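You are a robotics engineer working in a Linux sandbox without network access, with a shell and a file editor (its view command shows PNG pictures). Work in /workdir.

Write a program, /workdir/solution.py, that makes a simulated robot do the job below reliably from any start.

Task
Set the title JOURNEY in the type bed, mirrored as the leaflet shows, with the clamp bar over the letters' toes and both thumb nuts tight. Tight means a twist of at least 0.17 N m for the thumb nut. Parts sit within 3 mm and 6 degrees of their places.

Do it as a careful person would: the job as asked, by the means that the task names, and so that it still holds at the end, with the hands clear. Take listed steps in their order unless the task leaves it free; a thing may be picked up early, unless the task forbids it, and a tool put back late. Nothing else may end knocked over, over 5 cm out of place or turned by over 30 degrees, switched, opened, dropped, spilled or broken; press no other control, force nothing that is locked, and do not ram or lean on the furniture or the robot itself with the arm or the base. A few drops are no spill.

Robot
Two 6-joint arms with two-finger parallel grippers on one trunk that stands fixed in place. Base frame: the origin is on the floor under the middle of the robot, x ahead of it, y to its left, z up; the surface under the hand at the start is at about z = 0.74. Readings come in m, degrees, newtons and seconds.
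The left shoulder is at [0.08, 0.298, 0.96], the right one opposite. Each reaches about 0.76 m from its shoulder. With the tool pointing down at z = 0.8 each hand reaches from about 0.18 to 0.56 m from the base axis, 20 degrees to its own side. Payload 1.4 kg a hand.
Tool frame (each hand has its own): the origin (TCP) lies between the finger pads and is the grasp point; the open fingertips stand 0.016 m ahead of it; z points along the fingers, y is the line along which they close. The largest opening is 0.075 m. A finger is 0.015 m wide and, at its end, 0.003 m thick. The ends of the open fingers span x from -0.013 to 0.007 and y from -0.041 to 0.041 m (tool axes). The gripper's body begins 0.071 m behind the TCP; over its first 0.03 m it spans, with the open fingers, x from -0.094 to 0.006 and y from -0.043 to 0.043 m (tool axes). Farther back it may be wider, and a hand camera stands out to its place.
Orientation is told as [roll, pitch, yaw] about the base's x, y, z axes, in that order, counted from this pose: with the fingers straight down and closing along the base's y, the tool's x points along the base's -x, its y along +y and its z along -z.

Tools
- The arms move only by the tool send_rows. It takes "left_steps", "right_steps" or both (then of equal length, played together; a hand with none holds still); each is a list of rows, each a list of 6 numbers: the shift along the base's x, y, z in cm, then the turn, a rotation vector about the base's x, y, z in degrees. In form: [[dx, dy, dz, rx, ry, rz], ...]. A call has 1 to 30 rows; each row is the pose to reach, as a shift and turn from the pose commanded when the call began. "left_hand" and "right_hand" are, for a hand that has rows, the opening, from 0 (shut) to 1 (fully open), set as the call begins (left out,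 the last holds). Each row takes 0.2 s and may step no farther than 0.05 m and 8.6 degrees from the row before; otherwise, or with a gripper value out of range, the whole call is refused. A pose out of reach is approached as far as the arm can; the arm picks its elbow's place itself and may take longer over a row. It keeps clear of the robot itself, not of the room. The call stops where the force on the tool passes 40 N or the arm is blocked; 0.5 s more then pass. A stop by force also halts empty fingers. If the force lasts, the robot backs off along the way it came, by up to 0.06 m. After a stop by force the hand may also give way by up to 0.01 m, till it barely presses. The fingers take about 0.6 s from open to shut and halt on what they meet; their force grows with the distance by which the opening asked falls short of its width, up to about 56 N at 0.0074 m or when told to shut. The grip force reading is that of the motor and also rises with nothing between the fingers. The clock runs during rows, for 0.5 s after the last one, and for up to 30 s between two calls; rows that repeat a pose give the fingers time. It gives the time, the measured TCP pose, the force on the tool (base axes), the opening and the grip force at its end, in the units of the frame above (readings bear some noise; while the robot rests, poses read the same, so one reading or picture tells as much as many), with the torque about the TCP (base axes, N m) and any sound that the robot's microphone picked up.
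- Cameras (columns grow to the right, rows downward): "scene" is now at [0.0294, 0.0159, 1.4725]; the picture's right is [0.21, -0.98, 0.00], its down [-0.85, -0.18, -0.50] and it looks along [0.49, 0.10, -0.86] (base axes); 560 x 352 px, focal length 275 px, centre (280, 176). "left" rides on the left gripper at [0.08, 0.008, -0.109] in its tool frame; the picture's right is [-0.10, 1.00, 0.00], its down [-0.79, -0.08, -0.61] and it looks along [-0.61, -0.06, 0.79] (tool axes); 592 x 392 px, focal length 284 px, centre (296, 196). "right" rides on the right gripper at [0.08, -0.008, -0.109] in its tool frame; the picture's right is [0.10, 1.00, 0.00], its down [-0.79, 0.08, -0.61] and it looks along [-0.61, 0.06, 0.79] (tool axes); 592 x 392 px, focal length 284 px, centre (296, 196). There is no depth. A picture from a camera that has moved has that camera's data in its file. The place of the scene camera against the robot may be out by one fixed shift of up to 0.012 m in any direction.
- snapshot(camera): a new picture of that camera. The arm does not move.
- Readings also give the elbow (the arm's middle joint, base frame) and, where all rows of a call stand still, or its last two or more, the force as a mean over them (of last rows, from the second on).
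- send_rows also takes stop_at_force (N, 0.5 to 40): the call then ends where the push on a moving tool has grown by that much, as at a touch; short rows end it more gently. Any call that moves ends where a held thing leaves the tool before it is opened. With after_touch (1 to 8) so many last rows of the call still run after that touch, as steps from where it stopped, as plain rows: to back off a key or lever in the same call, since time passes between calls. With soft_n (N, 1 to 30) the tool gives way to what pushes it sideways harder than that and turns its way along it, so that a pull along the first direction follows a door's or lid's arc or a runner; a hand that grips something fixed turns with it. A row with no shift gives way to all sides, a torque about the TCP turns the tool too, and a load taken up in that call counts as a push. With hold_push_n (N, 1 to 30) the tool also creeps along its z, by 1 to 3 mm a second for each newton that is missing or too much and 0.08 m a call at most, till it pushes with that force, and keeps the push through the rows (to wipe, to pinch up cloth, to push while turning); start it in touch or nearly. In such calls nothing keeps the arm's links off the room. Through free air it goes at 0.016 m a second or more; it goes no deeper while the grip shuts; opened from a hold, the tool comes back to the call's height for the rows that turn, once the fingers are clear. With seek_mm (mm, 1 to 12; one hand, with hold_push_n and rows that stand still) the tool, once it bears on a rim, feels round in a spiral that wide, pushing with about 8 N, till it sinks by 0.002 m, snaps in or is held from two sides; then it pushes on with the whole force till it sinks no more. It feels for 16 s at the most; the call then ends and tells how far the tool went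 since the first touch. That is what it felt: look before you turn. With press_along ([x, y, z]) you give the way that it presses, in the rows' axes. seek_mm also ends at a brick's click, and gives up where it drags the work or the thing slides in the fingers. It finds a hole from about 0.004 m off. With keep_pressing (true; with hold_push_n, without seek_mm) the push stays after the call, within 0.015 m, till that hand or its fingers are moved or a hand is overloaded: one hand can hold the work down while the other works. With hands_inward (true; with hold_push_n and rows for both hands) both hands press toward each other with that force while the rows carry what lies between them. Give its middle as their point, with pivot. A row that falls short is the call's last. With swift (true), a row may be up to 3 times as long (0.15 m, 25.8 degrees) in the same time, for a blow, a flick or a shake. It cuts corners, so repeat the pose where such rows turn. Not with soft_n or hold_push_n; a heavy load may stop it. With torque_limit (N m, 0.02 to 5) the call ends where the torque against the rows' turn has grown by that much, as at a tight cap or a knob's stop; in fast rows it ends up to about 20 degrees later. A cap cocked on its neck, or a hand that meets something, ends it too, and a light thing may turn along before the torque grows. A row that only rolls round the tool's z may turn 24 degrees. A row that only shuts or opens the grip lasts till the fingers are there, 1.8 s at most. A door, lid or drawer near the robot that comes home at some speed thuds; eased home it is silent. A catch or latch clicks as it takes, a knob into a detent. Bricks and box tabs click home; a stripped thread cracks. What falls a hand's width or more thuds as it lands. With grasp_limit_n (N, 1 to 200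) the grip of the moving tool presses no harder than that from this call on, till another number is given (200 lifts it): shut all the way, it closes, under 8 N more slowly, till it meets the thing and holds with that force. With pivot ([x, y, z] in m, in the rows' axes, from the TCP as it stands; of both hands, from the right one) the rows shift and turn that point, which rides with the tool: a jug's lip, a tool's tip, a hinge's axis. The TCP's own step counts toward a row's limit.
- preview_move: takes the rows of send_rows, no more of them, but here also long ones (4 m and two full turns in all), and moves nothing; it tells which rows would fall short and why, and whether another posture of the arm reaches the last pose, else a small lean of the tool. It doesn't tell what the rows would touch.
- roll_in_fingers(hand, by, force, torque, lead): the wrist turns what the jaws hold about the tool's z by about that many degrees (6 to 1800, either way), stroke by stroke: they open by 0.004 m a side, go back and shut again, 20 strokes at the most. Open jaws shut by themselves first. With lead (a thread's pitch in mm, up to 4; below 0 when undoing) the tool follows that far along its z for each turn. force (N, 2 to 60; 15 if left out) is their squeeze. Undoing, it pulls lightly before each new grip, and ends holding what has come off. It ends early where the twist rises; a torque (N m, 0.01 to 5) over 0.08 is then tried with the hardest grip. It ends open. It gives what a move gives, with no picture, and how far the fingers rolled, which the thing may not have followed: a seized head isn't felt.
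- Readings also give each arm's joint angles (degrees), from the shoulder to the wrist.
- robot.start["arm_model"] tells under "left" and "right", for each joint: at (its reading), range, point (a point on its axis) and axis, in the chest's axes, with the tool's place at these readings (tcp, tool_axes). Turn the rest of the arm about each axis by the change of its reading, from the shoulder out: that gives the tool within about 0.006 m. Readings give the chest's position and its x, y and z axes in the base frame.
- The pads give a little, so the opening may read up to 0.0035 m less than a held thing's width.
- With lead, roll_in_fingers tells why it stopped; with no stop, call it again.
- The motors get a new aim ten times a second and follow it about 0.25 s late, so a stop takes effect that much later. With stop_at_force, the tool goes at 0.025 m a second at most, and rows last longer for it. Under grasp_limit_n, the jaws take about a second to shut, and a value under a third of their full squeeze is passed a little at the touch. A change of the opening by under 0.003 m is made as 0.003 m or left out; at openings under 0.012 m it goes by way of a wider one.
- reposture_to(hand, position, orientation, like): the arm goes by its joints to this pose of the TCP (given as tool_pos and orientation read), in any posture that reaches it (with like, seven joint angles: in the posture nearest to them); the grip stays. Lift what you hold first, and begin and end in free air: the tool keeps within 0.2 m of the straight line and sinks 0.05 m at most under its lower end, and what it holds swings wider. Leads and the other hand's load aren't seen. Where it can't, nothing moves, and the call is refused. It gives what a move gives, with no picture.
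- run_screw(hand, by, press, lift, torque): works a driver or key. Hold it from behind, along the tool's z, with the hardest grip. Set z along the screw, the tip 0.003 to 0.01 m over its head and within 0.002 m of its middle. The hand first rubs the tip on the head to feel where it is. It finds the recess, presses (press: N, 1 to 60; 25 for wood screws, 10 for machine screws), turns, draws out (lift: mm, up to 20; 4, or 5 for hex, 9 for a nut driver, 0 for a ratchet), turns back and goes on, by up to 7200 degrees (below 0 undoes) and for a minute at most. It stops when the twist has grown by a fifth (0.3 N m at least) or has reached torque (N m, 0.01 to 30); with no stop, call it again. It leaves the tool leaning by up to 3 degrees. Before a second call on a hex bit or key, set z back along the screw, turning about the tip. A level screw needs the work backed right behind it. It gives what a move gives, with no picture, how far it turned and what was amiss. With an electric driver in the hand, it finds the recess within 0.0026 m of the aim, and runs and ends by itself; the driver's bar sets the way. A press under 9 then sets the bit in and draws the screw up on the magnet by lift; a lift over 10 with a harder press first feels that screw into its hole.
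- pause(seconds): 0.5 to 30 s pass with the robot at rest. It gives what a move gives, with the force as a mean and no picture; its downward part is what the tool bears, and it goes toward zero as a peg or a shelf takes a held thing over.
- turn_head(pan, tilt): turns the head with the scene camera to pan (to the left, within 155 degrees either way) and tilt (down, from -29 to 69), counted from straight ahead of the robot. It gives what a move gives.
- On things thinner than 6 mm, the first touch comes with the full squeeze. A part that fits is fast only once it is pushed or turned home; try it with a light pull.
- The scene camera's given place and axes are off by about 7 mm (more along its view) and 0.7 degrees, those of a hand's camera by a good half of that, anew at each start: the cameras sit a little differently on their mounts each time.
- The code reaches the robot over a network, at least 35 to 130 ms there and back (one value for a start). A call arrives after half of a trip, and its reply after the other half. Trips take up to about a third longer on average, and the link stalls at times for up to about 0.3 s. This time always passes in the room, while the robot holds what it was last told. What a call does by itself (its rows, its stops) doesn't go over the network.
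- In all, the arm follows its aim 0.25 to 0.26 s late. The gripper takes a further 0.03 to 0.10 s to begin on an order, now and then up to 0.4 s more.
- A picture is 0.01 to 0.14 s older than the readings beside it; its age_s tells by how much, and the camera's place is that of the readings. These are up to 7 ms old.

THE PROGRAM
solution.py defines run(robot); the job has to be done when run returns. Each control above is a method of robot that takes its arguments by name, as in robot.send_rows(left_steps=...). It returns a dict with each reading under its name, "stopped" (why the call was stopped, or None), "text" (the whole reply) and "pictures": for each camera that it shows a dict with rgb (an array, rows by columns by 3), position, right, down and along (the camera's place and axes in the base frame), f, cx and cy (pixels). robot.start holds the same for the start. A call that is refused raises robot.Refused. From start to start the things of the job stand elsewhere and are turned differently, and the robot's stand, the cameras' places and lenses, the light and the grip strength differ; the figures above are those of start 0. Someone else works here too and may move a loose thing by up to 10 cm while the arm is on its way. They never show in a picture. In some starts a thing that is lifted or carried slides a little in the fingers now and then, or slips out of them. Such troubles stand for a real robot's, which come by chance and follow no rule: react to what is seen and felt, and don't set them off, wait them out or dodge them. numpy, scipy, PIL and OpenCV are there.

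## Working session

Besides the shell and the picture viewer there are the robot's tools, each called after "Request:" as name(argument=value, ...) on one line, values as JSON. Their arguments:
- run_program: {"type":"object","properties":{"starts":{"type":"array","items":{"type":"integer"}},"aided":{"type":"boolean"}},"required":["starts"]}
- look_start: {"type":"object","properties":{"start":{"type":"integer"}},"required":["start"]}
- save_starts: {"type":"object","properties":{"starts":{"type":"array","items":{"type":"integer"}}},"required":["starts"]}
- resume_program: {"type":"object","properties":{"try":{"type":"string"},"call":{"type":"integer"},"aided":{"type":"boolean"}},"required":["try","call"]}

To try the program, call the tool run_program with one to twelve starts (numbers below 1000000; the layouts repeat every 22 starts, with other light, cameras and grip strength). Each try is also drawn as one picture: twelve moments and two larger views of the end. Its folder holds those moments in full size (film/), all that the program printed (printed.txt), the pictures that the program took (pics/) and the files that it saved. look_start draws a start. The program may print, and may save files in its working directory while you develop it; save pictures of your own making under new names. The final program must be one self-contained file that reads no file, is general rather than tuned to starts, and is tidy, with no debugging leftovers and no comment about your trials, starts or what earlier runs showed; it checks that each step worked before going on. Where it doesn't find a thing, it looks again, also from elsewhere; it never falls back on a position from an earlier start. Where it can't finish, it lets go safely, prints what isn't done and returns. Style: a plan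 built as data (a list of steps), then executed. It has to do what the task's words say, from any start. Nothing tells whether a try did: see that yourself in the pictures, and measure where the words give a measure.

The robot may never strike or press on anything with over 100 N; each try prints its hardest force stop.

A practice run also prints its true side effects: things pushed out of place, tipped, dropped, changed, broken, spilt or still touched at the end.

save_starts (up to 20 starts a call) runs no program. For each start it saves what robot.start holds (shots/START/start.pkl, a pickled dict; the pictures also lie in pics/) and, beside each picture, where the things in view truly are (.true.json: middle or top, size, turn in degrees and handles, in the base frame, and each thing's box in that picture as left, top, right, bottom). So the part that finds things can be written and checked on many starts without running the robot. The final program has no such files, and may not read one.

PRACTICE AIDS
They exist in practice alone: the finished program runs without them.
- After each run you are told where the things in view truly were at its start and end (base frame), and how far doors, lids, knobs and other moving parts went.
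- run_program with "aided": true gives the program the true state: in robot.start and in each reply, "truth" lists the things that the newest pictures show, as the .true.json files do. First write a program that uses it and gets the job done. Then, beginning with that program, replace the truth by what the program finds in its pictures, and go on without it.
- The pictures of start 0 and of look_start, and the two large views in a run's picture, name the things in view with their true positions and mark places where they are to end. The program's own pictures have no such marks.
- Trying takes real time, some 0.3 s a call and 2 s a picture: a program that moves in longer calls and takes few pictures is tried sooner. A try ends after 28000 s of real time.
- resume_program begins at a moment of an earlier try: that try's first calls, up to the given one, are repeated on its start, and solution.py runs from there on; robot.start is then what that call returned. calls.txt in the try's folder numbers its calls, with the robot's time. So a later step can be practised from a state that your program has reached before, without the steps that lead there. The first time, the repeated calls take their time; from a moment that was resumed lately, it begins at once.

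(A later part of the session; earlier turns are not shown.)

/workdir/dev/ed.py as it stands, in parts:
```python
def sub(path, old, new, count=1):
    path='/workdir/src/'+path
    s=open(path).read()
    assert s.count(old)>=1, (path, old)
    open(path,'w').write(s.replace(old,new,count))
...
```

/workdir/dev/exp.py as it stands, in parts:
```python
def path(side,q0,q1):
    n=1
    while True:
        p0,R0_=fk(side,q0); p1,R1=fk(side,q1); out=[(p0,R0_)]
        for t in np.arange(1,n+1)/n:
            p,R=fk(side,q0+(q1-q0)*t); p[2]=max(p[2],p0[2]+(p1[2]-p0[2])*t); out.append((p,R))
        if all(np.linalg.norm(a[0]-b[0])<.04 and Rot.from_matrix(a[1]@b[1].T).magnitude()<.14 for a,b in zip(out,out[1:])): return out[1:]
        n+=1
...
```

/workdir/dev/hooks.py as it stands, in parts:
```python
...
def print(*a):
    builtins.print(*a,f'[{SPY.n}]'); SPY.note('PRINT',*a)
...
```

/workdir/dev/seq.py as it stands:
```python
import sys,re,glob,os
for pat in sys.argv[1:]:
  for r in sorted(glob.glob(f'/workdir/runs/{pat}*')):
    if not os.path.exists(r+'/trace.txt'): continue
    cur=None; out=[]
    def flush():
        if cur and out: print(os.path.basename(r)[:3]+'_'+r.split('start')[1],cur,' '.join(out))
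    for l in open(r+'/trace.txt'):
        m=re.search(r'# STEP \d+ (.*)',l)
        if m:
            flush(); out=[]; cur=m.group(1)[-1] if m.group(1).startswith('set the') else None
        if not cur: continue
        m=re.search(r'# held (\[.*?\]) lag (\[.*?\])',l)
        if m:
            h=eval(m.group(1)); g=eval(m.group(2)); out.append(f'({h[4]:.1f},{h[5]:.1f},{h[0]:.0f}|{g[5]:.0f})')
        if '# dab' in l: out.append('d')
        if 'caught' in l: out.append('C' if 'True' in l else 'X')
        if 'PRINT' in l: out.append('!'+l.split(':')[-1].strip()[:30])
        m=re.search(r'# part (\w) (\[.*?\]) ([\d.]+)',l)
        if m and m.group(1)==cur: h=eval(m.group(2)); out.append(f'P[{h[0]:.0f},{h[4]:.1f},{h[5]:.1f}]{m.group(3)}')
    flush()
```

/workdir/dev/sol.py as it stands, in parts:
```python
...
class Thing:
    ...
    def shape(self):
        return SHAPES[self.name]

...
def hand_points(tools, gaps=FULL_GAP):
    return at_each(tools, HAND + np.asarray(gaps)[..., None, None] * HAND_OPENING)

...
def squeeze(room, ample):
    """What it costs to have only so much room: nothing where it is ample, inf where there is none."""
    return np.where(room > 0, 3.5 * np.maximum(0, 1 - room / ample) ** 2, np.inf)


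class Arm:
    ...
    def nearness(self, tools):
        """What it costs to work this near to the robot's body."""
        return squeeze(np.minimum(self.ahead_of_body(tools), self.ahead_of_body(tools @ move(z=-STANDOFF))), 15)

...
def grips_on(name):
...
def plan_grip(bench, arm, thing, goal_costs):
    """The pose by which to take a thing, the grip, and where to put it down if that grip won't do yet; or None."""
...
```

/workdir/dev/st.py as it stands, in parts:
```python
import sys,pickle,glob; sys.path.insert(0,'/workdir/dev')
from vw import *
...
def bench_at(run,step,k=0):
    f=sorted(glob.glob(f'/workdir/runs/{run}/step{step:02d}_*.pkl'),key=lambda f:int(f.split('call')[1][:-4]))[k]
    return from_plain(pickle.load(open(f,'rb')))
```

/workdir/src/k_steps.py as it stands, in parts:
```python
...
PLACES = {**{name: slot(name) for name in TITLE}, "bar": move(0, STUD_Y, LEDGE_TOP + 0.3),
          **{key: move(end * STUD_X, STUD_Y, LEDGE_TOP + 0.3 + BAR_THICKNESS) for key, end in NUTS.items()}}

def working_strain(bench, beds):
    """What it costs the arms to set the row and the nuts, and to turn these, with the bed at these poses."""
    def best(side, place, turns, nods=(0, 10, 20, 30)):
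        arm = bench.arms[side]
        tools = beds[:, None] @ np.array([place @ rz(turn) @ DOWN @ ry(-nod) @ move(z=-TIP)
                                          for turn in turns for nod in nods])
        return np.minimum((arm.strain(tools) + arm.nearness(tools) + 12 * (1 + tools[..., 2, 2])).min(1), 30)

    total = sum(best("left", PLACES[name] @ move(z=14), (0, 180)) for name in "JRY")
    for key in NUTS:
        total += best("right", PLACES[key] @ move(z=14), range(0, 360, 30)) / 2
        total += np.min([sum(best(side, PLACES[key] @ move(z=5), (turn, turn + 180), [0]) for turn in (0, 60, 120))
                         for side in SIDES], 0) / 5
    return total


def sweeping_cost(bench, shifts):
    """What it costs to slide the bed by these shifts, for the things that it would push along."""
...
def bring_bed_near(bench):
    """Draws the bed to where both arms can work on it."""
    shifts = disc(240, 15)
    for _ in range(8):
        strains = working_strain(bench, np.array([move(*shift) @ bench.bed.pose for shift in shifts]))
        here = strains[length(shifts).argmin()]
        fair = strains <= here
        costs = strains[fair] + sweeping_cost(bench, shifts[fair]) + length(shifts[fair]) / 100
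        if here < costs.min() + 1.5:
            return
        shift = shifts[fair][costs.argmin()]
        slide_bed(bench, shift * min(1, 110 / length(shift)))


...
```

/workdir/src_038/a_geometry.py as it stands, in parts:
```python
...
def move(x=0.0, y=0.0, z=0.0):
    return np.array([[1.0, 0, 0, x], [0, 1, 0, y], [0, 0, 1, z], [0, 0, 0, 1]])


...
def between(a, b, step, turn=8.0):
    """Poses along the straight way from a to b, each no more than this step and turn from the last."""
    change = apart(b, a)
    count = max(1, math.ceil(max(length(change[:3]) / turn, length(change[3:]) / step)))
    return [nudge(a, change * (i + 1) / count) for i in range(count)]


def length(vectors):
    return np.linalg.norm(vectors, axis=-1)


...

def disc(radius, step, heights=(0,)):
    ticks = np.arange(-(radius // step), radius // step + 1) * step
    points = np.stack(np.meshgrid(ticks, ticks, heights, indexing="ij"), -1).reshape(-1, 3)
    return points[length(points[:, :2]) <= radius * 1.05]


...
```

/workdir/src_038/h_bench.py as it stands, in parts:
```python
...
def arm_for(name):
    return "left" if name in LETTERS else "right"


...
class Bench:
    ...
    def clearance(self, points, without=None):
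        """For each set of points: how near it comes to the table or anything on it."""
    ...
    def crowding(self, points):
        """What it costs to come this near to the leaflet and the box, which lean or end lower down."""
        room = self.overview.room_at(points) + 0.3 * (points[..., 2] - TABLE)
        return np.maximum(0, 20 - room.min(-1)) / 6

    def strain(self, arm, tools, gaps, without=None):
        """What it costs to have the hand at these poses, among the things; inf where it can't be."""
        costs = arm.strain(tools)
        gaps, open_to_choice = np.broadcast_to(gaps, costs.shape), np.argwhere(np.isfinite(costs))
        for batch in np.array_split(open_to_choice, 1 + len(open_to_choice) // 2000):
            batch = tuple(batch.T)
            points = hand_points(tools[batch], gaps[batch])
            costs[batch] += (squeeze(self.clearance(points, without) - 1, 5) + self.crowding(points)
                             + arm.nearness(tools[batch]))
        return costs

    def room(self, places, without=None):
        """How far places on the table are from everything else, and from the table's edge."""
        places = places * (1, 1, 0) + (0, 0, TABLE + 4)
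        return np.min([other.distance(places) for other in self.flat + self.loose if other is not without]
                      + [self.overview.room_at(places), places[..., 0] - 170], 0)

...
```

Request:
run_program(starts=[91,102,106,119,120,121,122,123,125,126,129,130], aided=true)

```text
start 91: the program ran to its end; ended at 1476 s after 759 calls; force stops 0; side effects: none; picture: runs/038_start91/film.png
truly, at the start (base frame, m): type bed middle [0.395, -0.048, 0.758], turned -177.0 degrees; wood letter middle [0.497, 0.14, 0.76], turned -92.0 degrees; wood letter middle [0.274, 0.167, 0.752], turned -133.0 degrees; wood letter middle [0.608, 0.176, 0.757], turned 65.0 degrees; wood letter middle [0.509, 0.258, 0.75], turned -76.0 degrees; wood letter middle [0.34, 0.162, 0.752], turned 113.0 degrees; wood letter middle [0.584, 0.132, 0.76], turned -109.0 degrees; wood letter middle [0.491, 0.064, 0.76], turned 152.0 degrees; clamp bar middle [0.542, -0.253, 0.755], turned 123.0 degrees; thumb nut middle [0.379, -0.331, 0.752], turned 114.0 degrees; thumb nut middle [0.43, -0.377, 0.757], turned 169.0 degrees; spare letter middle [0.433, 0.08, 0.76], turned -96.0 degrees; spare letter middle [0.497, 0.2, 0.76], turned -87.0 degrees; clamp board middle [0.474, -0.367, 0.744], turned -74.0 degrees; letter board middle [0.5, 0.14, 0.744], turned -90.0 degrees
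truly, at the end (base frame, m): type bed middle [0.353, -0.08, 0.758], turned -178.0 degrees; wood letter middle [0.289, -0.094, 0.764], turned -178.0 degrees; wood letter middle [0.308, -0.093, 0.764], turned -178.0 degrees; wood letter middle [0.33, -0.093, 0.764], turned -178.0 degrees; wood letter middle [0.35, -0.092, 0.764], turned -178.0 degrees; wood letter middle [0.371, -0.091, 0.764], turned -178.0 degrees; wood letter middle [0.392, -0.091, 0.764], turned -178.0 degrees; wood letter middle [0.413, -0.09, 0.764], turned -178.0 degrees; clamp bar middle [0.351, -0.065, 0.772], turned -178.0 degrees; thumb nut middle [0.453, -0.063, 0.774], turned 9.0 degrees; thumb nut middle [0.251, -0.069, 0.774], turned -126.0 degrees; clamp board middle [0.474, -0.367, 0.744], turned -74.0 degrees
Trying to set the U: the U doesn't go down into the bed. [218]
Done. [759]
end; wall 2369 cpu 170

start 102: the program ran to its end; ended at 1424 s after 756 calls; force stops 0; side effects: none; picture: runs/038_start102/film.png
truly, at the start (base frame, m): type bed middle [0.421, -0.123, 0.758], turned 85.0 degrees; wood letter middle [0.362, 0.142, 0.752], turned 5.0 degrees; wood letter middle [0.312, 0.246, 0.752], turned -121.0 degrees; wood letter middle [0.58, 0.205, 0.76], turned -26.0 degrees; wood letter middle [0.531, 0.022, 0.75], turned -88.0 degrees; wood letter middle [0.274, 0.134, 0.752], turned 148.0 degrees; wood letter middle [0.585, 0.094, 0.76], turned -30.0 degrees; wood letter middle [0.445, 0.032, 0.756], turned -8.0 degrees; clamp bar middle [0.501, -0.462, 0.763], turned -101.0 degrees; thumb nut middle [0.408, -0.487, 0.757], turned 23.0 degrees; thumb nut middle [0.447, -0.31, 0.757], turned 169.0 degrees; clamp board middle [0.467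, -0.402, 0.744], turned -91.0 degrees; spare letter middle [0.433, 0.08, 0.76], turned -96.0 degrees; spare letter middle [0.497, 0.2, 0.76], turned -87.0 degrees; title leaflet middle [0.736, -0.117, 0.873], turned -86.0 degrees; letter board middle [0.5, 0.14, 0.744], turned -90.0 degrees
truly, at the end (base frame, m): type bed middle [0.339, -0.084, 0.758], turned 85.0 degrees; wood letter middle [0.332, -0.019, 0.764], turned 85.0 degrees; wood letter middle [0.331, -0.038, 0.764], turned 85.0 degrees; wood letter middle [0.33, -0.06, 0.764], turned 85.0 degrees; wood letter middle [0.328, -0.079, 0.764], turned 85.0 degrees; wood letter middle [0.326, -0.101, 0.764], turned 86.0 degrees; wood letter middle [0.324, -0.121, 0.764], turned 86.0 degrees; wood letter middle [0.323, -0.142, 0.764], turned 86.0 degrees; clamp bar middle [0.354, -0.085, 0.772], turned -95.0 degrees; thumb nut middle [0.361, 0.016, 0.774], turned 3.0 degrees; thumb nut middle [0.345, -0.185, 0.774], turned 89.0 degrees; clamp board middle [0.467, -0.402, 0.744], turned -91.0 degrees
Done. [756]
end; wall 2348 cpu 177

start 106: the program ran to its end; ended at 1474 s after 751 calls; force stops 0; side effects: none; picture: runs/038_start106/film.png
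truly, at the start (base frame, m): type bed middle [0.409, -0.094, 0.758], turned 84.0 degrees; wood letter middle [0.46, 0.15, 0.76], turned -17.0 degrees; wood letter middle [0.467, 0.244, 0.757], turned -161.0 degrees; wood letter middle [0.575, 0.233, 0.76], turned 146.0 degrees; wood letter middle [0.388, 0.095, 0.752], turned 0.0 degrees; wood letter middle [0.364, 0.23, 0.752], turned -60.0 degrees; wood letter middle [0.523, 0.245, 0.756], turned 45.0 degrees; wood letter middle [0.575, 0.051, 0.76], turned -42.0 degrees; clamp bar middle [0.531, -0.35, 0.763], turned -119.0 degrees; thumb nut middle [0.459, -0.518, 0.752], turned 4.0 degrees; thumb nut middle [0.388, -0.274, 0.75], turned -171.0 degrees; spare letter middle [0.433, 0.08, 0.76], turned -96.0 degrees; clamp board middle [0.462, -0.38, 0.744], turned -91.0 degrees; spare letter middle [0.497, 0.2, 0.76], turned -87.0 degrees; letter board middle [0.5, 0.14, 0.744], turned -90.0 degrees
truly, at the end (base frame, m): type bed middle [0.326, -0.072, 0.758], turned 85.0 degrees; wood letter middle [0.321, -0.008, 0.764], turned 85.0 degrees; wood letter middle [0.32, -0.027, 0.764], turned 85.0 degrees; wood letter middle [0.317, -0.048, 0.764], turned 85.0 degrees; wood letter middle [0.316, -0.068, 0.764], turned 85.0 degrees; wood letter middle [0.314, -0.091, 0.764], turned 85.0 degrees; wood letter middle [0.311, -0.11, 0.764], turned 85.0 degrees; wood letter middle [0.31, -0.131, 0.764], turned 85.0 degrees; clamp bar middle [0.341, -0.074, 0.772], turned -95.0 degrees; thumb nut middle [0.331, -0.174, 0.774], turned -13.0 degrees; thumb nut middle [0.349, 0.027, 0.774], turned 172.0 degrees; clamp board middle [0.462, -0.38, 0.744], turned -91.0 degrees
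Done. [751]
end; wall 2378 cpu 193

start 119: the program ran to its end; ended at 1627 s after 861 calls; force stops 0; side effects: none; picture: runs/038_start119/film.png
truly, at the start (base frame, m): type bed middle [0.478, -0.069, 0.758], turned 142.0 degrees; wood letter middle [0.485, 0.231, 0.76], turned -145.0 degrees; wood letter middle [0.502, 0.314, 0.751], turned 72.0 degrees; wood letter middle [0.572, 0.308, 0.75], turned 105.0 degrees; wood letter middle [0.663, 0.21, 0.756], turned -112.0 degrees; wood letter middle [0.374, 0.207, 0.752], turned 105.0 degrees; wood letter middle [0.543, 0.151, 0.76], turned 10.0 degrees; wood letter middle [0.609, 0.085, 0.757], turned -178.0 degrees; clamp bar middle [0.552, -0.354, 0.763], turned -96.0 degrees; thumb nut middle [0.443, -0.279, 0.752], turned 87.0 degrees; thumb nut middle [0.472, -0.452, 0.757], turned -179.0 degrees; spare letter middle [0.547, 0.25, 0.76], turned -87.0 degrees; clamp board middle [0.519, -0.35, 0.744], turned -96.0 degrees; spare letter middle [0.483, 0.13, 0.76], turned -96.0 degrees; letter board middle [0.55, 0.19, 0.744], turned -90.0 degrees
truly, at the end (base frame, m): type bed middle [0.38, -0.036, 0.758], turned 141.0 degrees; wood letter middle [0.323, -0.005, 0.764], turned 141.0 degrees; wood letter middle [0.338, -0.017, 0.764], turned 142.0 degrees; wood letter middle [0.355, -0.03, 0.764], turned 142.0 degrees; wood letter middle [0.371, -0.043, 0.764], turned 142.0 degrees; wood letter middle [0.388, -0.056, 0.764], turned 142.0 degrees; wood letter middle [0.404, -0.069, 0.764], turned 141.0 degrees; wood letter middle [0.42, -0.082, 0.764], turned 141.0 degrees; clamp bar middle [0.389, -0.025, 0.772], turned -39.0 degrees; thumb nut middle [0.468,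 -0.088, 0.774], turned 9.0 degrees; thumb nut middle [0.31, 0.038, 0.774], turned -147.0 degrees; clamp board middle [0.519, -0.35, 0.744], turned -96.0 degrees
Trying to set the Y: the Y couldn't be lined up with the bed. [350]
Trying to lay the clamp bar: the right arm was held up (stopped in row 5 (right hand): the held thing left the tool; the commanded pose is now the measured one). [500]
Done. [861]
end; wall 2621 cpu 223

start 120: the program ran to its end; ended at 1424 s after 712 calls; force stops 0; side effects: none; picture: runs/038_start120/film.png
truly, at the start (base frame, m): type bed middle [0.484, 0.065, 0.758], turned 167.0 degrees; wood letter middle [0.427, 0.394, 0.752], turned -100.0 degrees; wood letter middle [0.333, 0.314, 0.752], turned 85.0 degrees; wood letter middle [0.661, 0.339, 0.756], turned 39.0 degrees; wood letter middle [0.638, 0.194, 0.76], turned 47.0 degrees; wood letter middle [0.441, 0.279, 0.757], turned -97.0 degrees; wood letter middle [0.643, 0.27, 0.76], turned 83.0 degrees; wood letter middle [0.596, 0.335, 0.76], turned -147.0 degrees; clamp bar middle [0.558, -0.229, 0.763], turned -86.0 degrees; thumb nut middle [0.506, -0.128, 0.757], turned -105.0 degrees; thumb nut middle [0.482, -0.313, 0.757], turned -133.0 degrees; spare letter middle [0.547, 0.35, 0.76], turned -87.0 degrees; clamp board middle [0.526, -0.232, 0.744], turned -86.0 degrees; spare letter middle [0.483, 0.23, 0.76], turned -96.0 degrees; letter board middle [0.55, 0.29, 0.744], turned -90.0 degrees
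truly, at the end (base frame, m): type bed middle [0.374, 0.081, 0.758], turned 168.0 degrees; wood letter middle [0.309, 0.084, 0.764], turned 168.0 degrees; wood letter middle [0.328, 0.08, 0.764], turned 168.0 degrees; wood letter middle [0.349, 0.075, 0.764], turned 168.0 degrees; wood letter middle [0.368, 0.071, 0.764], turned 168.0 degrees; wood letter middle [0.389, 0.066, 0.764], turned 168.0 degrees; wood letter middle [0.41, 0.062, 0.764], turned 167.0 degrees; wood letter middle [0.43, 0.057, 0.764], turned 167.0 degrees; clamp bar middle [0.377, 0.096, 0.772], turned -12.0 degrees; thumb nut middle [0.278, 0.117, 0.774], turned -48.0 degrees; thumb nut middle [0.476, 0.074, 0.774], turned -6.0 degrees; spare letter middle [0.546, 0.35, 0.76], turned -88.0 degrees; den door knob middle [0.298, -0.941, 0.935], turned to -0.0 degrees (shut 0.0, open 50.0); spare letter middle [0.481, 0.231, 0.76], turned -97.0 degrees; letter board middle [0.548, 0.29, 0.744], turned -91.0 degrees
truly, parts that move: den door knob turns from 0 (shut) to 50 (open) degrees: -0 at the start, -0 to -0 on the way, -0 at the end
Done. [712]
end; wall 2338 cpu 158

start 121: the program ran to its end; ended at 1713 s after 882 calls; force stops 0; side effects: none; picture: runs/038_start121/film.png
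truly, at the start (base frame, m): type bed middle [0.463, -0.051, 0.758], turned 144.0 degrees; wood letter middle [0.36, 0.19, 0.752], turned 76.0 degrees; wood letter middle [0.46, 0.24, 0.76], turned -50.0 degrees; wood letter middle [0.66, 0.256, 0.756], turned -150.0 degrees; wood letter middle [0.551, 0.068, 0.75], turned -41.0 degrees; wood letter middle [0.542, 0.194, 0.76], turned 72.0 degrees; wood letter middle [0.646, 0.155, 0.76], turned -72.0 degrees; wood letter middle [0.618, 0.104, 0.76], turned 108.0 degrees; clamp bar middle [0.57, -0.218, 0.763], turned 14.0 degrees; thumb nut middle [0.508, -0.463, 0.749], turned 89.0 degrees; thumb nut middle [0.426, -0.313, 0.752], turned 85.0 degrees; clamp board middle [0.506, -0.305, 0.744], turned -91.0 degrees; spare letter middle [0.483, 0.13, 0.76], turned -96.0 degrees; spare letter middle [0.547, 0.25, 0.76], turned -87.0 degrees; letter board middle [0.55, 0.19, 0.744], turned -90.0 degrees
truly, at the end (base frame, m): type bed middle [0.366, -0.032, 0.758], turned 142.0 degrees; wood letter middle [0.309, -0.002, 0.764], turned 142.0 degrees; wood letter middle [0.324, -0.014, 0.764], turned 142.0 degrees; wood letter middle [0.341, -0.027, 0.764], turned 142.0 degrees; wood letter middle [0.357, -0.04, 0.764], turned 143.0 degrees; wood letter middle [0.374, -0.053, 0.764], turned 143.0 degrees; wood letter middle [0.39, -0.066, 0.764], turned 142.0 degrees; wood letter middle [0.407, -0.078, 0.764], turned 142.0 degrees; clamp bar middle [0.376, -0.021, 0.772], turned 142.0 degrees; thumb nut middle [0.295, 0.041, 0.774], turned 56.0 degrees; thumb nut middle [0.455, -0.083, 0.774], turned 15.0 degrees; clamp board middle [0.506, -0.305, 0.744], turned -91.0 degrees
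Trying to set the O: the left arm was held up (stopped in row 3 (left hand): the held thing left the tool; the commanded pose is now the measured one). [149]
Done. [882]
end; wall 2715 cpu 283

start 122: the program ran to its end; ended at 1545 s after 806 calls; force stops 0; side effects: none; picture: runs/038_start122/film.png
truly, at the start (base frame, m): type bed middle [0.461, 0.033, 0.758], turned 168.0 degrees; wood letter middle [0.374, 0.249, 0.748], turned -173.0 degrees; wood letter middle [0.423, 0.327, 0.76], turned 119.0 degrees; wood letter middle [0.509, 0.237, 0.76], turned 83.0 degrees; wood letter middle [0.561, 0.18, 0.76], turned -88.0 degrees; wood letter middle [0.237, 0.321, 0.752], turned -139.0 degrees; wood letter middle [0.567, 0.147, 0.76], turned 95.0 degrees; wood letter middle [0.615, 0.142, 0.755], turned 3.0 degrees; clamp bar middle [0.411, -0.325, 0.763], turned 49.0 degrees; thumb nut middle [0.39, -0.178, 0.751], turned 112.0 degrees; thumb nut middle [0.551, -0.298, 0.752], turned -97.0 degrees; spare letter middle [0.433, 0.18, 0.76], turned -96.0 degrees; letter board middle [0.5, 0.24, 0.744], turned -90.0 degrees; spare letter middle [0.497, 0.3, 0.76], turned -87.0 degrees; clamp board middle [0.465, -0.282, 0.744], turned -90.0 degrees
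truly, at the end (base frame, m): type bed middle [0.367, 0.076, 0.758], turned 167.0 degrees; wood letter middle [0.302, 0.079, 0.764], turned 167.0 degrees; wood letter middle [0.32, 0.075, 0.764], turned 167.0 degrees; wood letter middle [0.341, 0.07, 0.764], turned 167.0 degrees; wood letter middle [0.361, 0.066, 0.764], turned 167.0 degrees; wood letter middle [0.381, 0.061, 0.764], turned 167.0 degrees; wood letter middle [0.402, 0.056, 0.764], turned 167.0 degrees; wood letter middle [0.422, 0.052, 0.764], turned 167.0 degrees; clamp bar middle [0.369, 0.09, 0.772], turned 167.0 degrees; thumb nut middle [0.271, 0.112, 0.774], turned 49.0 degrees; thumb nut middle [0.468, 0.068, 0.774], turned -84.0 degrees; clamp board middle [0.465, -0.282, 0.744], turned -90.0 degrees; spare letter middle [0.497, 0.3, 0.76], turned -87.0 degrees; spare letter middle [0.433, 0.18, 0.76], turned -96.0 degrees; letter board middle [0.5, 0.24, 0.744], turned -90.0 degrees
Trying to set the J: the left fingers shut to 31 mm on something 26 mm wide. [122]
Done. [806]
end; wall 2530 cpu 234

start 123: the program ran to its end; ended at 1422 s after 734 calls; force stops 0; side effects: none; picture: runs/038_start123/film.png
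truly, at the start (base frame, m): type bed middle [0.418, -0.042, 0.758], turned 38.0 degrees; wood letter middle [0.251, 0.194, 0.752], turned 12.0 degrees; wood letter middle [0.451, 0.312, 0.751], turned -79.0 degrees; wood letter middle [0.585, 0.251, 0.76], turned -128.0 degrees; wood letter middle [0.506, 0.314, 0.75], turned -66.0 degrees; wood letter middle [0.363, 0.183, 0.752], turned 13.0 degrees; wood letter middle [0.598, 0.157, 0.76], turned 14.0 degrees; wood letter middle [0.513, 0.112, 0.76], turned -162.0 degrees; clamp bar middle [0.471, -0.258, 0.763], turned 176.0 degrees; thumb nut middle [0.4, -0.368, 0.752], turned 116.0 degrees; thumb nut middle [0.471, -0.345, 0.757], turned -17.0 degrees; spare letter middle [0.433, 0.13, 0.76], turned -96.0 degrees; clamp board middle [0.475, -0.329, 0.744], turned -59.0 degrees; spare letter middle [0.497, 0.25, 0.76], turned -87.0 degrees; letter board middle [0.5, 0.19, 0.744], turned -90.0 degrees; title leaflet middle [0.742, -0.199, 0.873], turned -85.0 degrees
truly, at the end (base frame, m): type bed middle [0.361, -0.076, 0.758], turned 39.0 degrees; wood letter middle [0.404, -0.027, 0.764], turned 39.0 degrees; wood letter middle [0.389, -0.04, 0.764], turned 39.0 degrees; wood letter middle [0.372, -0.053, 0.764], turned 39.0 degrees; wood letter middle [0.357, -0.066, 0.764], turned 39.0 degrees; wood letter middle [0.341, -0.078, 0.764], turned 39.0 degrees; wood letter middle [0.325, -0.092, 0.764], turned 40.0 degrees; wood letter middle [0.308, -0.106, 0.764], turned 40.0 degrees; clamp bar middle [0.37, -0.089, 0.772], turned 39.0 degrees; thumb nut middle [0.292, -0.151, 0.774], turned -5.0 degrees; thumb nut middle [0.448, -0.024, 0.774], turned 26.0 degrees; clamp board middle [0.475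, -0.329, 0.744], turned -59.0 degrees; spare letter middle [0.497, 0.25, 0.76], turned -87.0 degrees
Done. [734]
end; wall 2446 cpu 200

start 125: the program ran to its end; ended at 1546 s after 818 calls; force stops 0; side effects: none; picture: runs/038_start125/film.png
truly, at the start (base frame, m): type bed middle [0.496, -0.023, 0.758], turned -171.0 degrees; wood letter middle [0.434, 0.193, 0.76], turned 125.0 degrees; wood letter middle [0.422, 0.274, 0.76], turned -86.0 degrees; wood letter middle [0.622, 0.24, 0.75], turned -167.0 degrees; wood letter middle [0.551, 0.149, 0.76], turned 7.0 degrees; wood letter middle [0.332, 0.215, 0.752], turned -124.0 degrees; wood letter middle [0.557, 0.281, 0.76], turned -101.0 degrees; wood letter middle [0.559, 0.083, 0.756], turned 15.0 degrees; clamp bar middle [0.507, -0.361, 0.763], turned -85.0 degrees; thumb nut middle [0.458, -0.364, 0.757], turned 0.0 degrees; thumb nut middle [0.374, -0.402, 0.749], turned 114.0 degrees; spare letter middle [0.497, 0.25, 0.76], turned -87.0 degrees; clamp board middle [0.475, -0.364, 0.744], turned -85.0 degrees; spare letter middle [0.433, 0.13, 0.76], turned -96.0 degrees; letter board middle [0.5, 0.19, 0.744], turned -90.0 degrees
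truly, at the end (base frame, m): type bed middle [0.363, 0.031, 0.758], turned -173.0 degrees; wood letter middle [0.301, 0.012, 0.764], turned -173.0 degrees; wood letter middle [0.32, 0.014, 0.764], turned -173.0 degrees; wood letter middle [0.342, 0.017, 0.764], turned -173.0 degrees; wood letter middle [0.362, 0.019, 0.764], turned -173.0 degrees; wood letter middle [0.383, 0.022, 0.764], turned -174.0 degrees; wood letter middle [0.403, 0.025, 0.764], turned -173.0 degrees; wood letter middle [0.424, 0.027, 0.764], turned -173.0 degrees; clamp bar middle [0.361, 0.046, 0.772], turned 7.0 degrees; thumb nut middle [0.261, 0.033, 0.774], turned 68.0 degrees; thumb nut middle [0.462, 0.057, 0.774], turned -35.0 degrees; clamp board middle [0.475, -0.364, 0.744], turned -85.0 degrees; spare letter middle [0.497, 0.25, 0.76], turned -87.0 degrees
Done. [818]
end; wall 2525 cpu 226

start 126: the program ran to its end; ended at 1786 s after 879 calls; force stops 0; side effects: none; picture: runs/038_start126/film.png
truly, at the start (base frame, m): type bed middle [0.443, -0.06, 0.758], turned -162.0 degrees; wood letter middle [0.494, 0.302, 0.748], turned 117.0 degrees; wood letter middle [0.347, 0.231, 0.752], turned -142.0 degrees; wood letter middle [0.539, 0.143, 0.76], turned 17.0 degrees; wood letter middle [0.592, 0.133, 0.76], turned 178.0 degrees; wood letter middle [0.519, 0.207, 0.76], turned -61.0 degrees; wood letter middle [0.661, 0.212, 0.756], turned 91.0 degrees; wood letter middle [0.636, 0.063, 0.752], turned -102.0 degrees; clamp bar middle [0.458, -0.301, 0.763], turned -1.0 degrees; thumb nut middle [0.589, -0.37, 0.749], turned -175.0 degrees; thumb nut middle [0.449, -0.401, 0.757], turned -67.0 degrees; spare letter middle [0.547, 0.25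, 0.76], turned -87.0 degrees; clamp board middle [0.501, -0.339, 0.744], turned -79.0 degrees; spare letter middle [0.483, 0.13, 0.76], turned -96.0 degrees; letter board middle [0.55, 0.19, 0.744], turned -90.0 degrees
truly, at the end (base frame, m): type bed middle [0.363, 0.0, 0.758], turned -163.0 degrees; wood letter middle [0.305, -0.03, 0.764], turned -163.0 degrees; wood letter middle [0.324, -0.024, 0.764], turned -163.0 degrees; wood letter middle [0.344, -0.018, 0.764], turned -163.0 degrees; wood letter middle [0.363, -0.012, 0.764], turned -163.0 degrees; wood letter middle [0.383, -0.006, 0.764], turned -162.0 degrees; wood letter middle [0.404, 0.001, 0.764], turned -164.0 degrees; wood letter middle [0.423, 0.007, 0.764], turned -164.0 degrees; clamp bar middle [0.36, 0.015, 0.772], turned 17.0 degrees; thumb nut middle [0.262, -0.016, 0.774], turned -84.0 degrees; thumb nut middle [0.455, 0.043, 0.774], turned -22.0 degrees; clamp board middle [0.501, -0.34, 0.744], turned -79.0 degrees
Trying to set the E: not in place: E. [459]
Done. [879]
end; wall 2716 cpu 273

start 129: the program ran to its end; ended at 1703 s after 848 calls; force stops 0; side effects: none; picture: runs/038_start129/film.png
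truly, at the start (base frame, m): type bed middle [0.438, -0.096, 0.758], turned -154.0 degrees; wood letter middle [0.326, 0.217, 0.752], turned -11.0 degrees; wood letter middle [0.412, 0.123, 0.76], turned 93.0 degrees; wood letter middle [0.526, 0.253, 0.75], turned -59.0 degrees; wood letter middle [0.565, 0.049, 0.76], turned -112.0 degrees; wood letter middle [0.329, 0.169, 0.752], turned -83.0 degrees; wood letter middle [0.624, 0.162, 0.749], turned -163.0 degrees; wood letter middle [0.547, 0.172, 0.76], turned -45.0 degrees; clamp bar middle [0.442, -0.41, 0.763], turned -3.0 degrees; thumb nut middle [0.393, -0.52, 0.752], turned 171.0 degrees; thumb nut middle [0.457, -0.29, 0.757], turned -98.0 degrees; clamp board middle [0.455, -0.388, 0.744], turned -97.0 degrees; spare letter middle [0.497, 0.2, 0.76], turned -87.0 degrees; spare letter middle [0.433, 0.08, 0.76], turned -96.0 degrees; letter board middle [0.5, 0.14, 0.744], turned -90.0 degrees
truly, at the end (base frame, m): type bed middle [0.354, -0.08, 0.758], turned -155.0 degrees; wood letter middle [0.301, -0.118, 0.764], turned -154.0 degrees; wood letter middle [0.318, -0.109, 0.764], turned -154.0 degrees; wood letter middle [0.338, -0.1, 0.764], turned -154.0 degrees; wood letter middle [0.356, -0.092, 0.764], turned -154.0 degrees; wood letter middle [0.375, -0.083, 0.764], turned -154.0 degrees; wood letter middle [0.394, -0.074, 0.764], turned -155.0 degrees; wood letter middle [0.413, -0.065, 0.764], turned -155.0 degrees; clamp bar middle [0.347, -0.067, 0.772], turned -155.0 degrees; thumb nut middle [0.439, -0.024, 0.774], turned 75.0 degrees; thumb nut middle [0.257, -0.11, 0.774], turned -145.0 degrees; clamp board middle [0.455, -0.388, 0.744], turned -97.0 degrees
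Done. [848]
end; wall 2658 cpu 255

start 130: the program did not end by itself; ended at 189 s after 71 calls; force stops 0; side effects: none; picture: runs/038_start130/film.png
truly, at the start (base frame, m): type bed middle [0.454, -0.021, 0.758], turned -2.0 degrees; wood letter middle [0.449, 0.228, 0.76], turned -115.0 degrees; wood letter middle [0.415, 0.319, 0.76], turned 87.0 degrees; wood letter middle [0.571, 0.172, 0.76], turned -86.0 degrees; wood letter middle [0.538, 0.251, 0.76], turned -11.0 degrees; wood letter middle [0.3, 0.305, 0.752], turned 64.0 degrees; wood letter middle [0.54, 0.369, 0.749], turned -52.0 degrees; wood letter middle [0.626, 0.239, 0.752], turned -31.0 degrees; clamp bar middle [0.519, -0.269, 0.763], turned 88.0 degrees; thumb nut middle [0.425, -0.265, 0.757], turned -80.0 degrees; thumb nut middle [0.468, -0.422, 0.751], turned -69.0 degrees; spare letter middle [0.497, 0.3, 0.76], turned -87.0 degrees; clamp board middle [0.473, -0.29, 0.744], turned -91.0 degrees; spare letter middle [0.433, 0.18, 0.76], turned -96.0 degrees; letter board middle [0.5, 0.24, 0.744], turned -90.0 degrees
truly, at the end (base frame, m): type bed middle [0.454, -0.021, 0.758], turned -2.0 degrees; wood letter middle [0.449, 0.228, 0.76], turned -115.0 degrees; wood letter middle [0.415, 0.319, 0.76], turned 87.0 degrees; wood letter middle [0.571, 0.172, 0.76], turned -86.0 degrees; wood letter middle [0.538, 0.251, 0.76], turned -11.0 degrees; wood letter middle [0.3, 0.305, 0.752], turned 64.0 degrees; wood letter middle [0.54, 0.369, 0.749], turned -52.0 degrees; wood letter middle [0.626, 0.239, 0.752], turned -31.0 degrees; clamp bar middle [0.519, -0.269, 0.763], turned 88.0 degrees; thumb nut middle [0.425, -0.265, 0.757], turned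 -80.0 degrees; thumb nut middle [0.468, -0.422, 0.751], turned -69.0 degrees; letter board middle [0.5, 0.24, 0.744], turned -90.0 degrees; spare letter middle [0.497, 0.3, 0.76], turned -87.0 degrees; spare letter middle [0.433, 0.18, 0.76], turned -96.0 degrees; title leaflet middle [0.762, -0.036, 0.873], turned -87.0 degrees; clamp board middle [0.473, -0.29, 0.744], turned -91.0 degrees
```

```bash
cd /workdir; ls -la runs/038_start130 | head -40; cat runs/038_start130/printed.txt; tail -8 runs/038_start130/calls.txt | cut -c1-250; tail -15 runs/038_start130/trace.txt | cut -c1-300; df -h /workdir | tail -1; free -m
```

```text
total 7732
drwxr-xr-x   4 agent agent    4096 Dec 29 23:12 .
drwxr-xr-x 134 agent agent    4096 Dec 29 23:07 ..
-rw-r--r--   1 agent agent    1419 Jan  1  1970 calls.txt
-rw-r--r--   1 agent agent  145643 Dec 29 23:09 dbg_0048.jpg
-rw-r--r--   1 agent agent  159772 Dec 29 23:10 dbg_0051.jpg
-rw-r--r--   1 agent agent  154982 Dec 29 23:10 dbg_0053.jpg
-rw-r--r--   1 agent agent  159584 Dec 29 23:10 dbg_0057.jpg
-rw-r--r--   1 agent agent  212370 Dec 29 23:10 dbg_0061.jpg
-rw-r--r--   1 agent agent  216565 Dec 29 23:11 dbg_0065.jpg
-rw-r--r--   1 agent agent  213419 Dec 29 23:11 dbg_0069.jpg
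-rw-r--r--   1 agent agent  220970 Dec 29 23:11 dbg_0071.jpg
drwxr-xr-x   2 agent agent    4096 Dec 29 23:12 film
-rw-r--r--   1 agent agent 1614237 Jan  1  1970 film.png
drwxr-xr-x   2 agent agent    4096 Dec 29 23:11 pics
-rw-r--r--   1 agent agent       0 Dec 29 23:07 printed.txt
-rw-r--r--   1 agent agent  111442 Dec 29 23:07 solution.py
-rw-r--r--   1 agent agent   11173 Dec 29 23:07 step00_call0.pkl
-rw-r--r--   1 agent agent  916439 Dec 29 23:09 step01_call44.pkl
-rw-r--r--   1 agent agent  919049 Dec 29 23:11 step02_call71.pkl
-rw-r--r--   1 agent agent   10091 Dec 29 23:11 trace.txt
-rw-r--r--   1 agent agent 2803322 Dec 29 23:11 views.pkl
64 173.4 s send_rows
65 173.5 s snapshot
66 179.2 s send_rows
67 182.8 s send_rows
68 184.8 s send_rows
69 184.9 s snapshot
70 188.8 s send_rows
71 188.9 s snapshot
   # look N:1.02@[300, 306, 749]/0 O:0.88@[407, 319, 761]/0 R:0.89@[537, 250, 756]/1 S:0.90@[495, 299, 758]/0 16:0.80@[537, 367, 749]/90
62 send_rows 15r[2.55, 1.63, -0.24, 31.5, -9.16, -83.9] left_hand=1.0 [0.3474, 0.357, 0.8456] [-2.4, -0.1, -0.4] 0.075 
63 send_rows 15r[12.61, -1.79, 0.38, 30.14, 8.21, -99.21] left_hand=1.0 [0.4732, 0.3401, 0.8499] [-0.7, 0.0, -0.5] 0.075 
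64 send_rows 6r[3.73, -3.44, 1.04, 9.75, 5.2, -25.21] left_hand=1.0 [0.5108, 0.3057, 0.8603] [-0.1, -0.5, 0.9] 0.075 
65 snapshot camera=left 
   # look S:0.94@[499, 301, 761]/0 24:0.87@[627, 239, 752]/90 16:0.89@[542, 370, 749]/90 18:0.60@[444, 206, 758]/90
66 send_rows 15r[-2.83, 0.31, -2.86, -25.44, -13.33, 82.49] left_hand=1.0 [0.4842, 0.309, 0.8327] [-1.8, -0.5, -1.2] 0.075 
67 send_rows 15r[4.54, -3.83, 0.97, -22.36, 7.05, 99.06] left_hand=1.0 [0.5289, 0.2697, 0.8414] [-3.6, -0.1, -0.3] 0.075 
68 send_rows 7r[3.17, 0.93, 0.98, -8.35, 7.87, 32.15] left_hand=1.0 [0.5609, 0.2785, 0.8527] [-1.3, -0.8, 0.4] 0.075 
69 snapshot camera=left 
   # look A:0.96@[434, 182, 760]/0 O:0.93@[417, 320, 761]/0 U:0.87@[572, 173, 759]/0 R:0.90@[539, 253, 758]/0 24:0.86@[627, 240, 752]/90 16:0.81@[542, 371, 749]/90
70 send_rows 7r[-1.71, -7.01, 0.09, -0.3, -0.34, 0.1] left_hand=1.0 [0.5416, 0.2118, 0.8495] [-0.4, 0.0, -0.3] 0.075 
71 snapshot camera=left 
   # look A:1.00@[434, 180, 760]/0 U:0.92@[571, 170, 762]/1 R:0.91@[539, 251, 758]/0 S:0.89@[499, 298, 761]/0 24:0.80@[627, 237, 752]/90
   # STEP 2 draw the bed within reach
/dev/vda        252G   13G   70G  15% /
               total        used        free      shared  buff/cache   available
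Mem:            3984         306        3739          13         123        3677
Swap:              0           0           0
```

```bash
cd /workdir; cat > /tmp/e4.py <<'E'
import sys; sys.path.insert(0,'/workdir/dev')
from ed import *
between('h_bench.py','        costs = arm.strain(tools)\n        gaps, open_to_choice','    def room(self','''        layout = tools.shape[:-2]
        tools, gaps = tools.reshape(-1, 4, 4), np.broadcast_to(gaps, layout).ravel()
        costs = in_batches(arm.strain, tools, 4000)

        def among_things(chosen):
            points = hand_points(tools[chosen], gaps[chosen])
            return squeeze(self.clearance(points, without) - 1, 5) + self.crowding(points) + arm.nearness(tools[chosen])

        costs[np.isfinite(costs)] += in_batches(among_things, np.flatnonzero(np.isfinite(costs)), 1000)
        return costs.reshape(layout)

''')
sub('a_geometry.py','''def disc(radius, step''','''def in_batches(function, items, size):
    """The function of an array, worked out bit by bit to spare memory."""
    return np.concatenate([function(batch) for batch in np.array_split(items, 1 + len(items) // size)])


def disc(radius, step''')
sub('k_steps.py','''def working_strain(bench, beds):
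    """What it costs the arms to set the row and the nuts, and to turn these, with the bed at these poses."""''',
'''def working_strain(bench, shifts):
    """What it costs the arms to set the row and the nuts, and to turn these, with the bed moved by these shifts."""''')
sub('k_steps.py','''    total = sum(best("left", PLACES[name]''','''    beds = np.array([move(*shift) @ bench.bed.pose for shift in shifts])
    total = sum(best("left", PLACES[name]''')
sub('k_steps.py','''        strains = working_strain(bench, np.array([move(*shift) @ bench.bed.pose for shift in shifts]))
        here = strains[length(shifts).argmin()]
        fair = strains <= here
        costs = strains[fair] + sweeping_cost(bench, shifts[fair]) + length(shifts[fair]) / 100
''','''        strains = in_batches(functools.partial(working_strain, bench), shifts, 20)
        here = strains[length(shifts).argmin()]
        fair = strains <= here
        costs = (strains[fair] + in_batches(functools.partial(sweeping_cost, bench), shifts[fair], 50)
                 + length(shifts[fair]) / 100)
''')
E
python3 /tmp/e4.py; ./build.sh; cat > /tmp/mem.py <<'E'
import sys; sys.path.insert(0,'/workdir/dev')
from st import *
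import tracemalloc,resource
b=bench_at('038_start130',2)
print('rss',resource.getrusage(0).ru_maxrss//1024)
tracemalloc.start(); t=time.time()
class Stop(Exception): pass
def fake(b,s): print('slide',s); raise Stop
sol.slide_bed=fake
try: bring_bed_near(b)
except Stop: pass
print('strain MB',tracemalloc.get_traced_memory()[1]>>20,time.time()-t); tracemalloc.reset_peak()
for name in ['O','nut','bar','letter 24 wide']:
    g=grips_on(name); print(name,len(g.cost),'grips MB',tracemalloc.get_traced_memory()[1]>>20); tracemalloc.reset_peak()
    th=[t for t in b.loose if t.name==name][0]; t=time.time()
    plan_grip(b,b.arms[arm_for(name)],th,np.where(np.arange(len(g.cost))==5,0,np.inf)); print(' plan MB',tracemalloc.get_traced_memory()[1]>>20,time.time()-t); tracemalloc.reset_peak()
print(b.strain(b.arms['left'],np.array([move(900,0,0)]),10))
print('rss',resource.getrusage(0).ru_maxrss//1024)
E
OMP_NUM_THREADS=1 python3 /tmp/mem.py; python3 dev/seq.py 038 | grep -E "!" | cut -c1-280
```

```text
rss 97
slide [-101.1059533   -43.33112284    0.        ]
strain MB 17 6.531464099884033
O 1704 grips MB 30
 plan MB 9 0.0956270694732666
nut 432 grips MB 9
 plan MB 36 4.11822247505188
bar 850 grips MB 20
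 plan MB 18 0.17585492134094238
letter 24 wide 1722 grips MB 30
 plan MB 61 8.831387758255005
[inf]
rss 163
038_119 Y !the Y couldn't be lined up wit
038_121 O !the held thing left the tool; 
038_122 J !the left fingers shut to 31 mm
038_126 E (11.9,23.3,-0|-3) (11.9,17.9,-0|-6) (15.6,12.9,-2|-6) (13.5,14.6,-2|-2) (13.1,14.4,-3|-2) (13.2,13.3,-3|-5) P[-1,0.1,3.3]0.57 P[0,-0.0,1.3]0.39 P[0,0.2,1.4]0.44 !E.
038_91 U (12.1,21.1,0|-4) (12.3,21.2,0|-10) (28.1,26.3,2|-16) !the U doesn't go down into the
```

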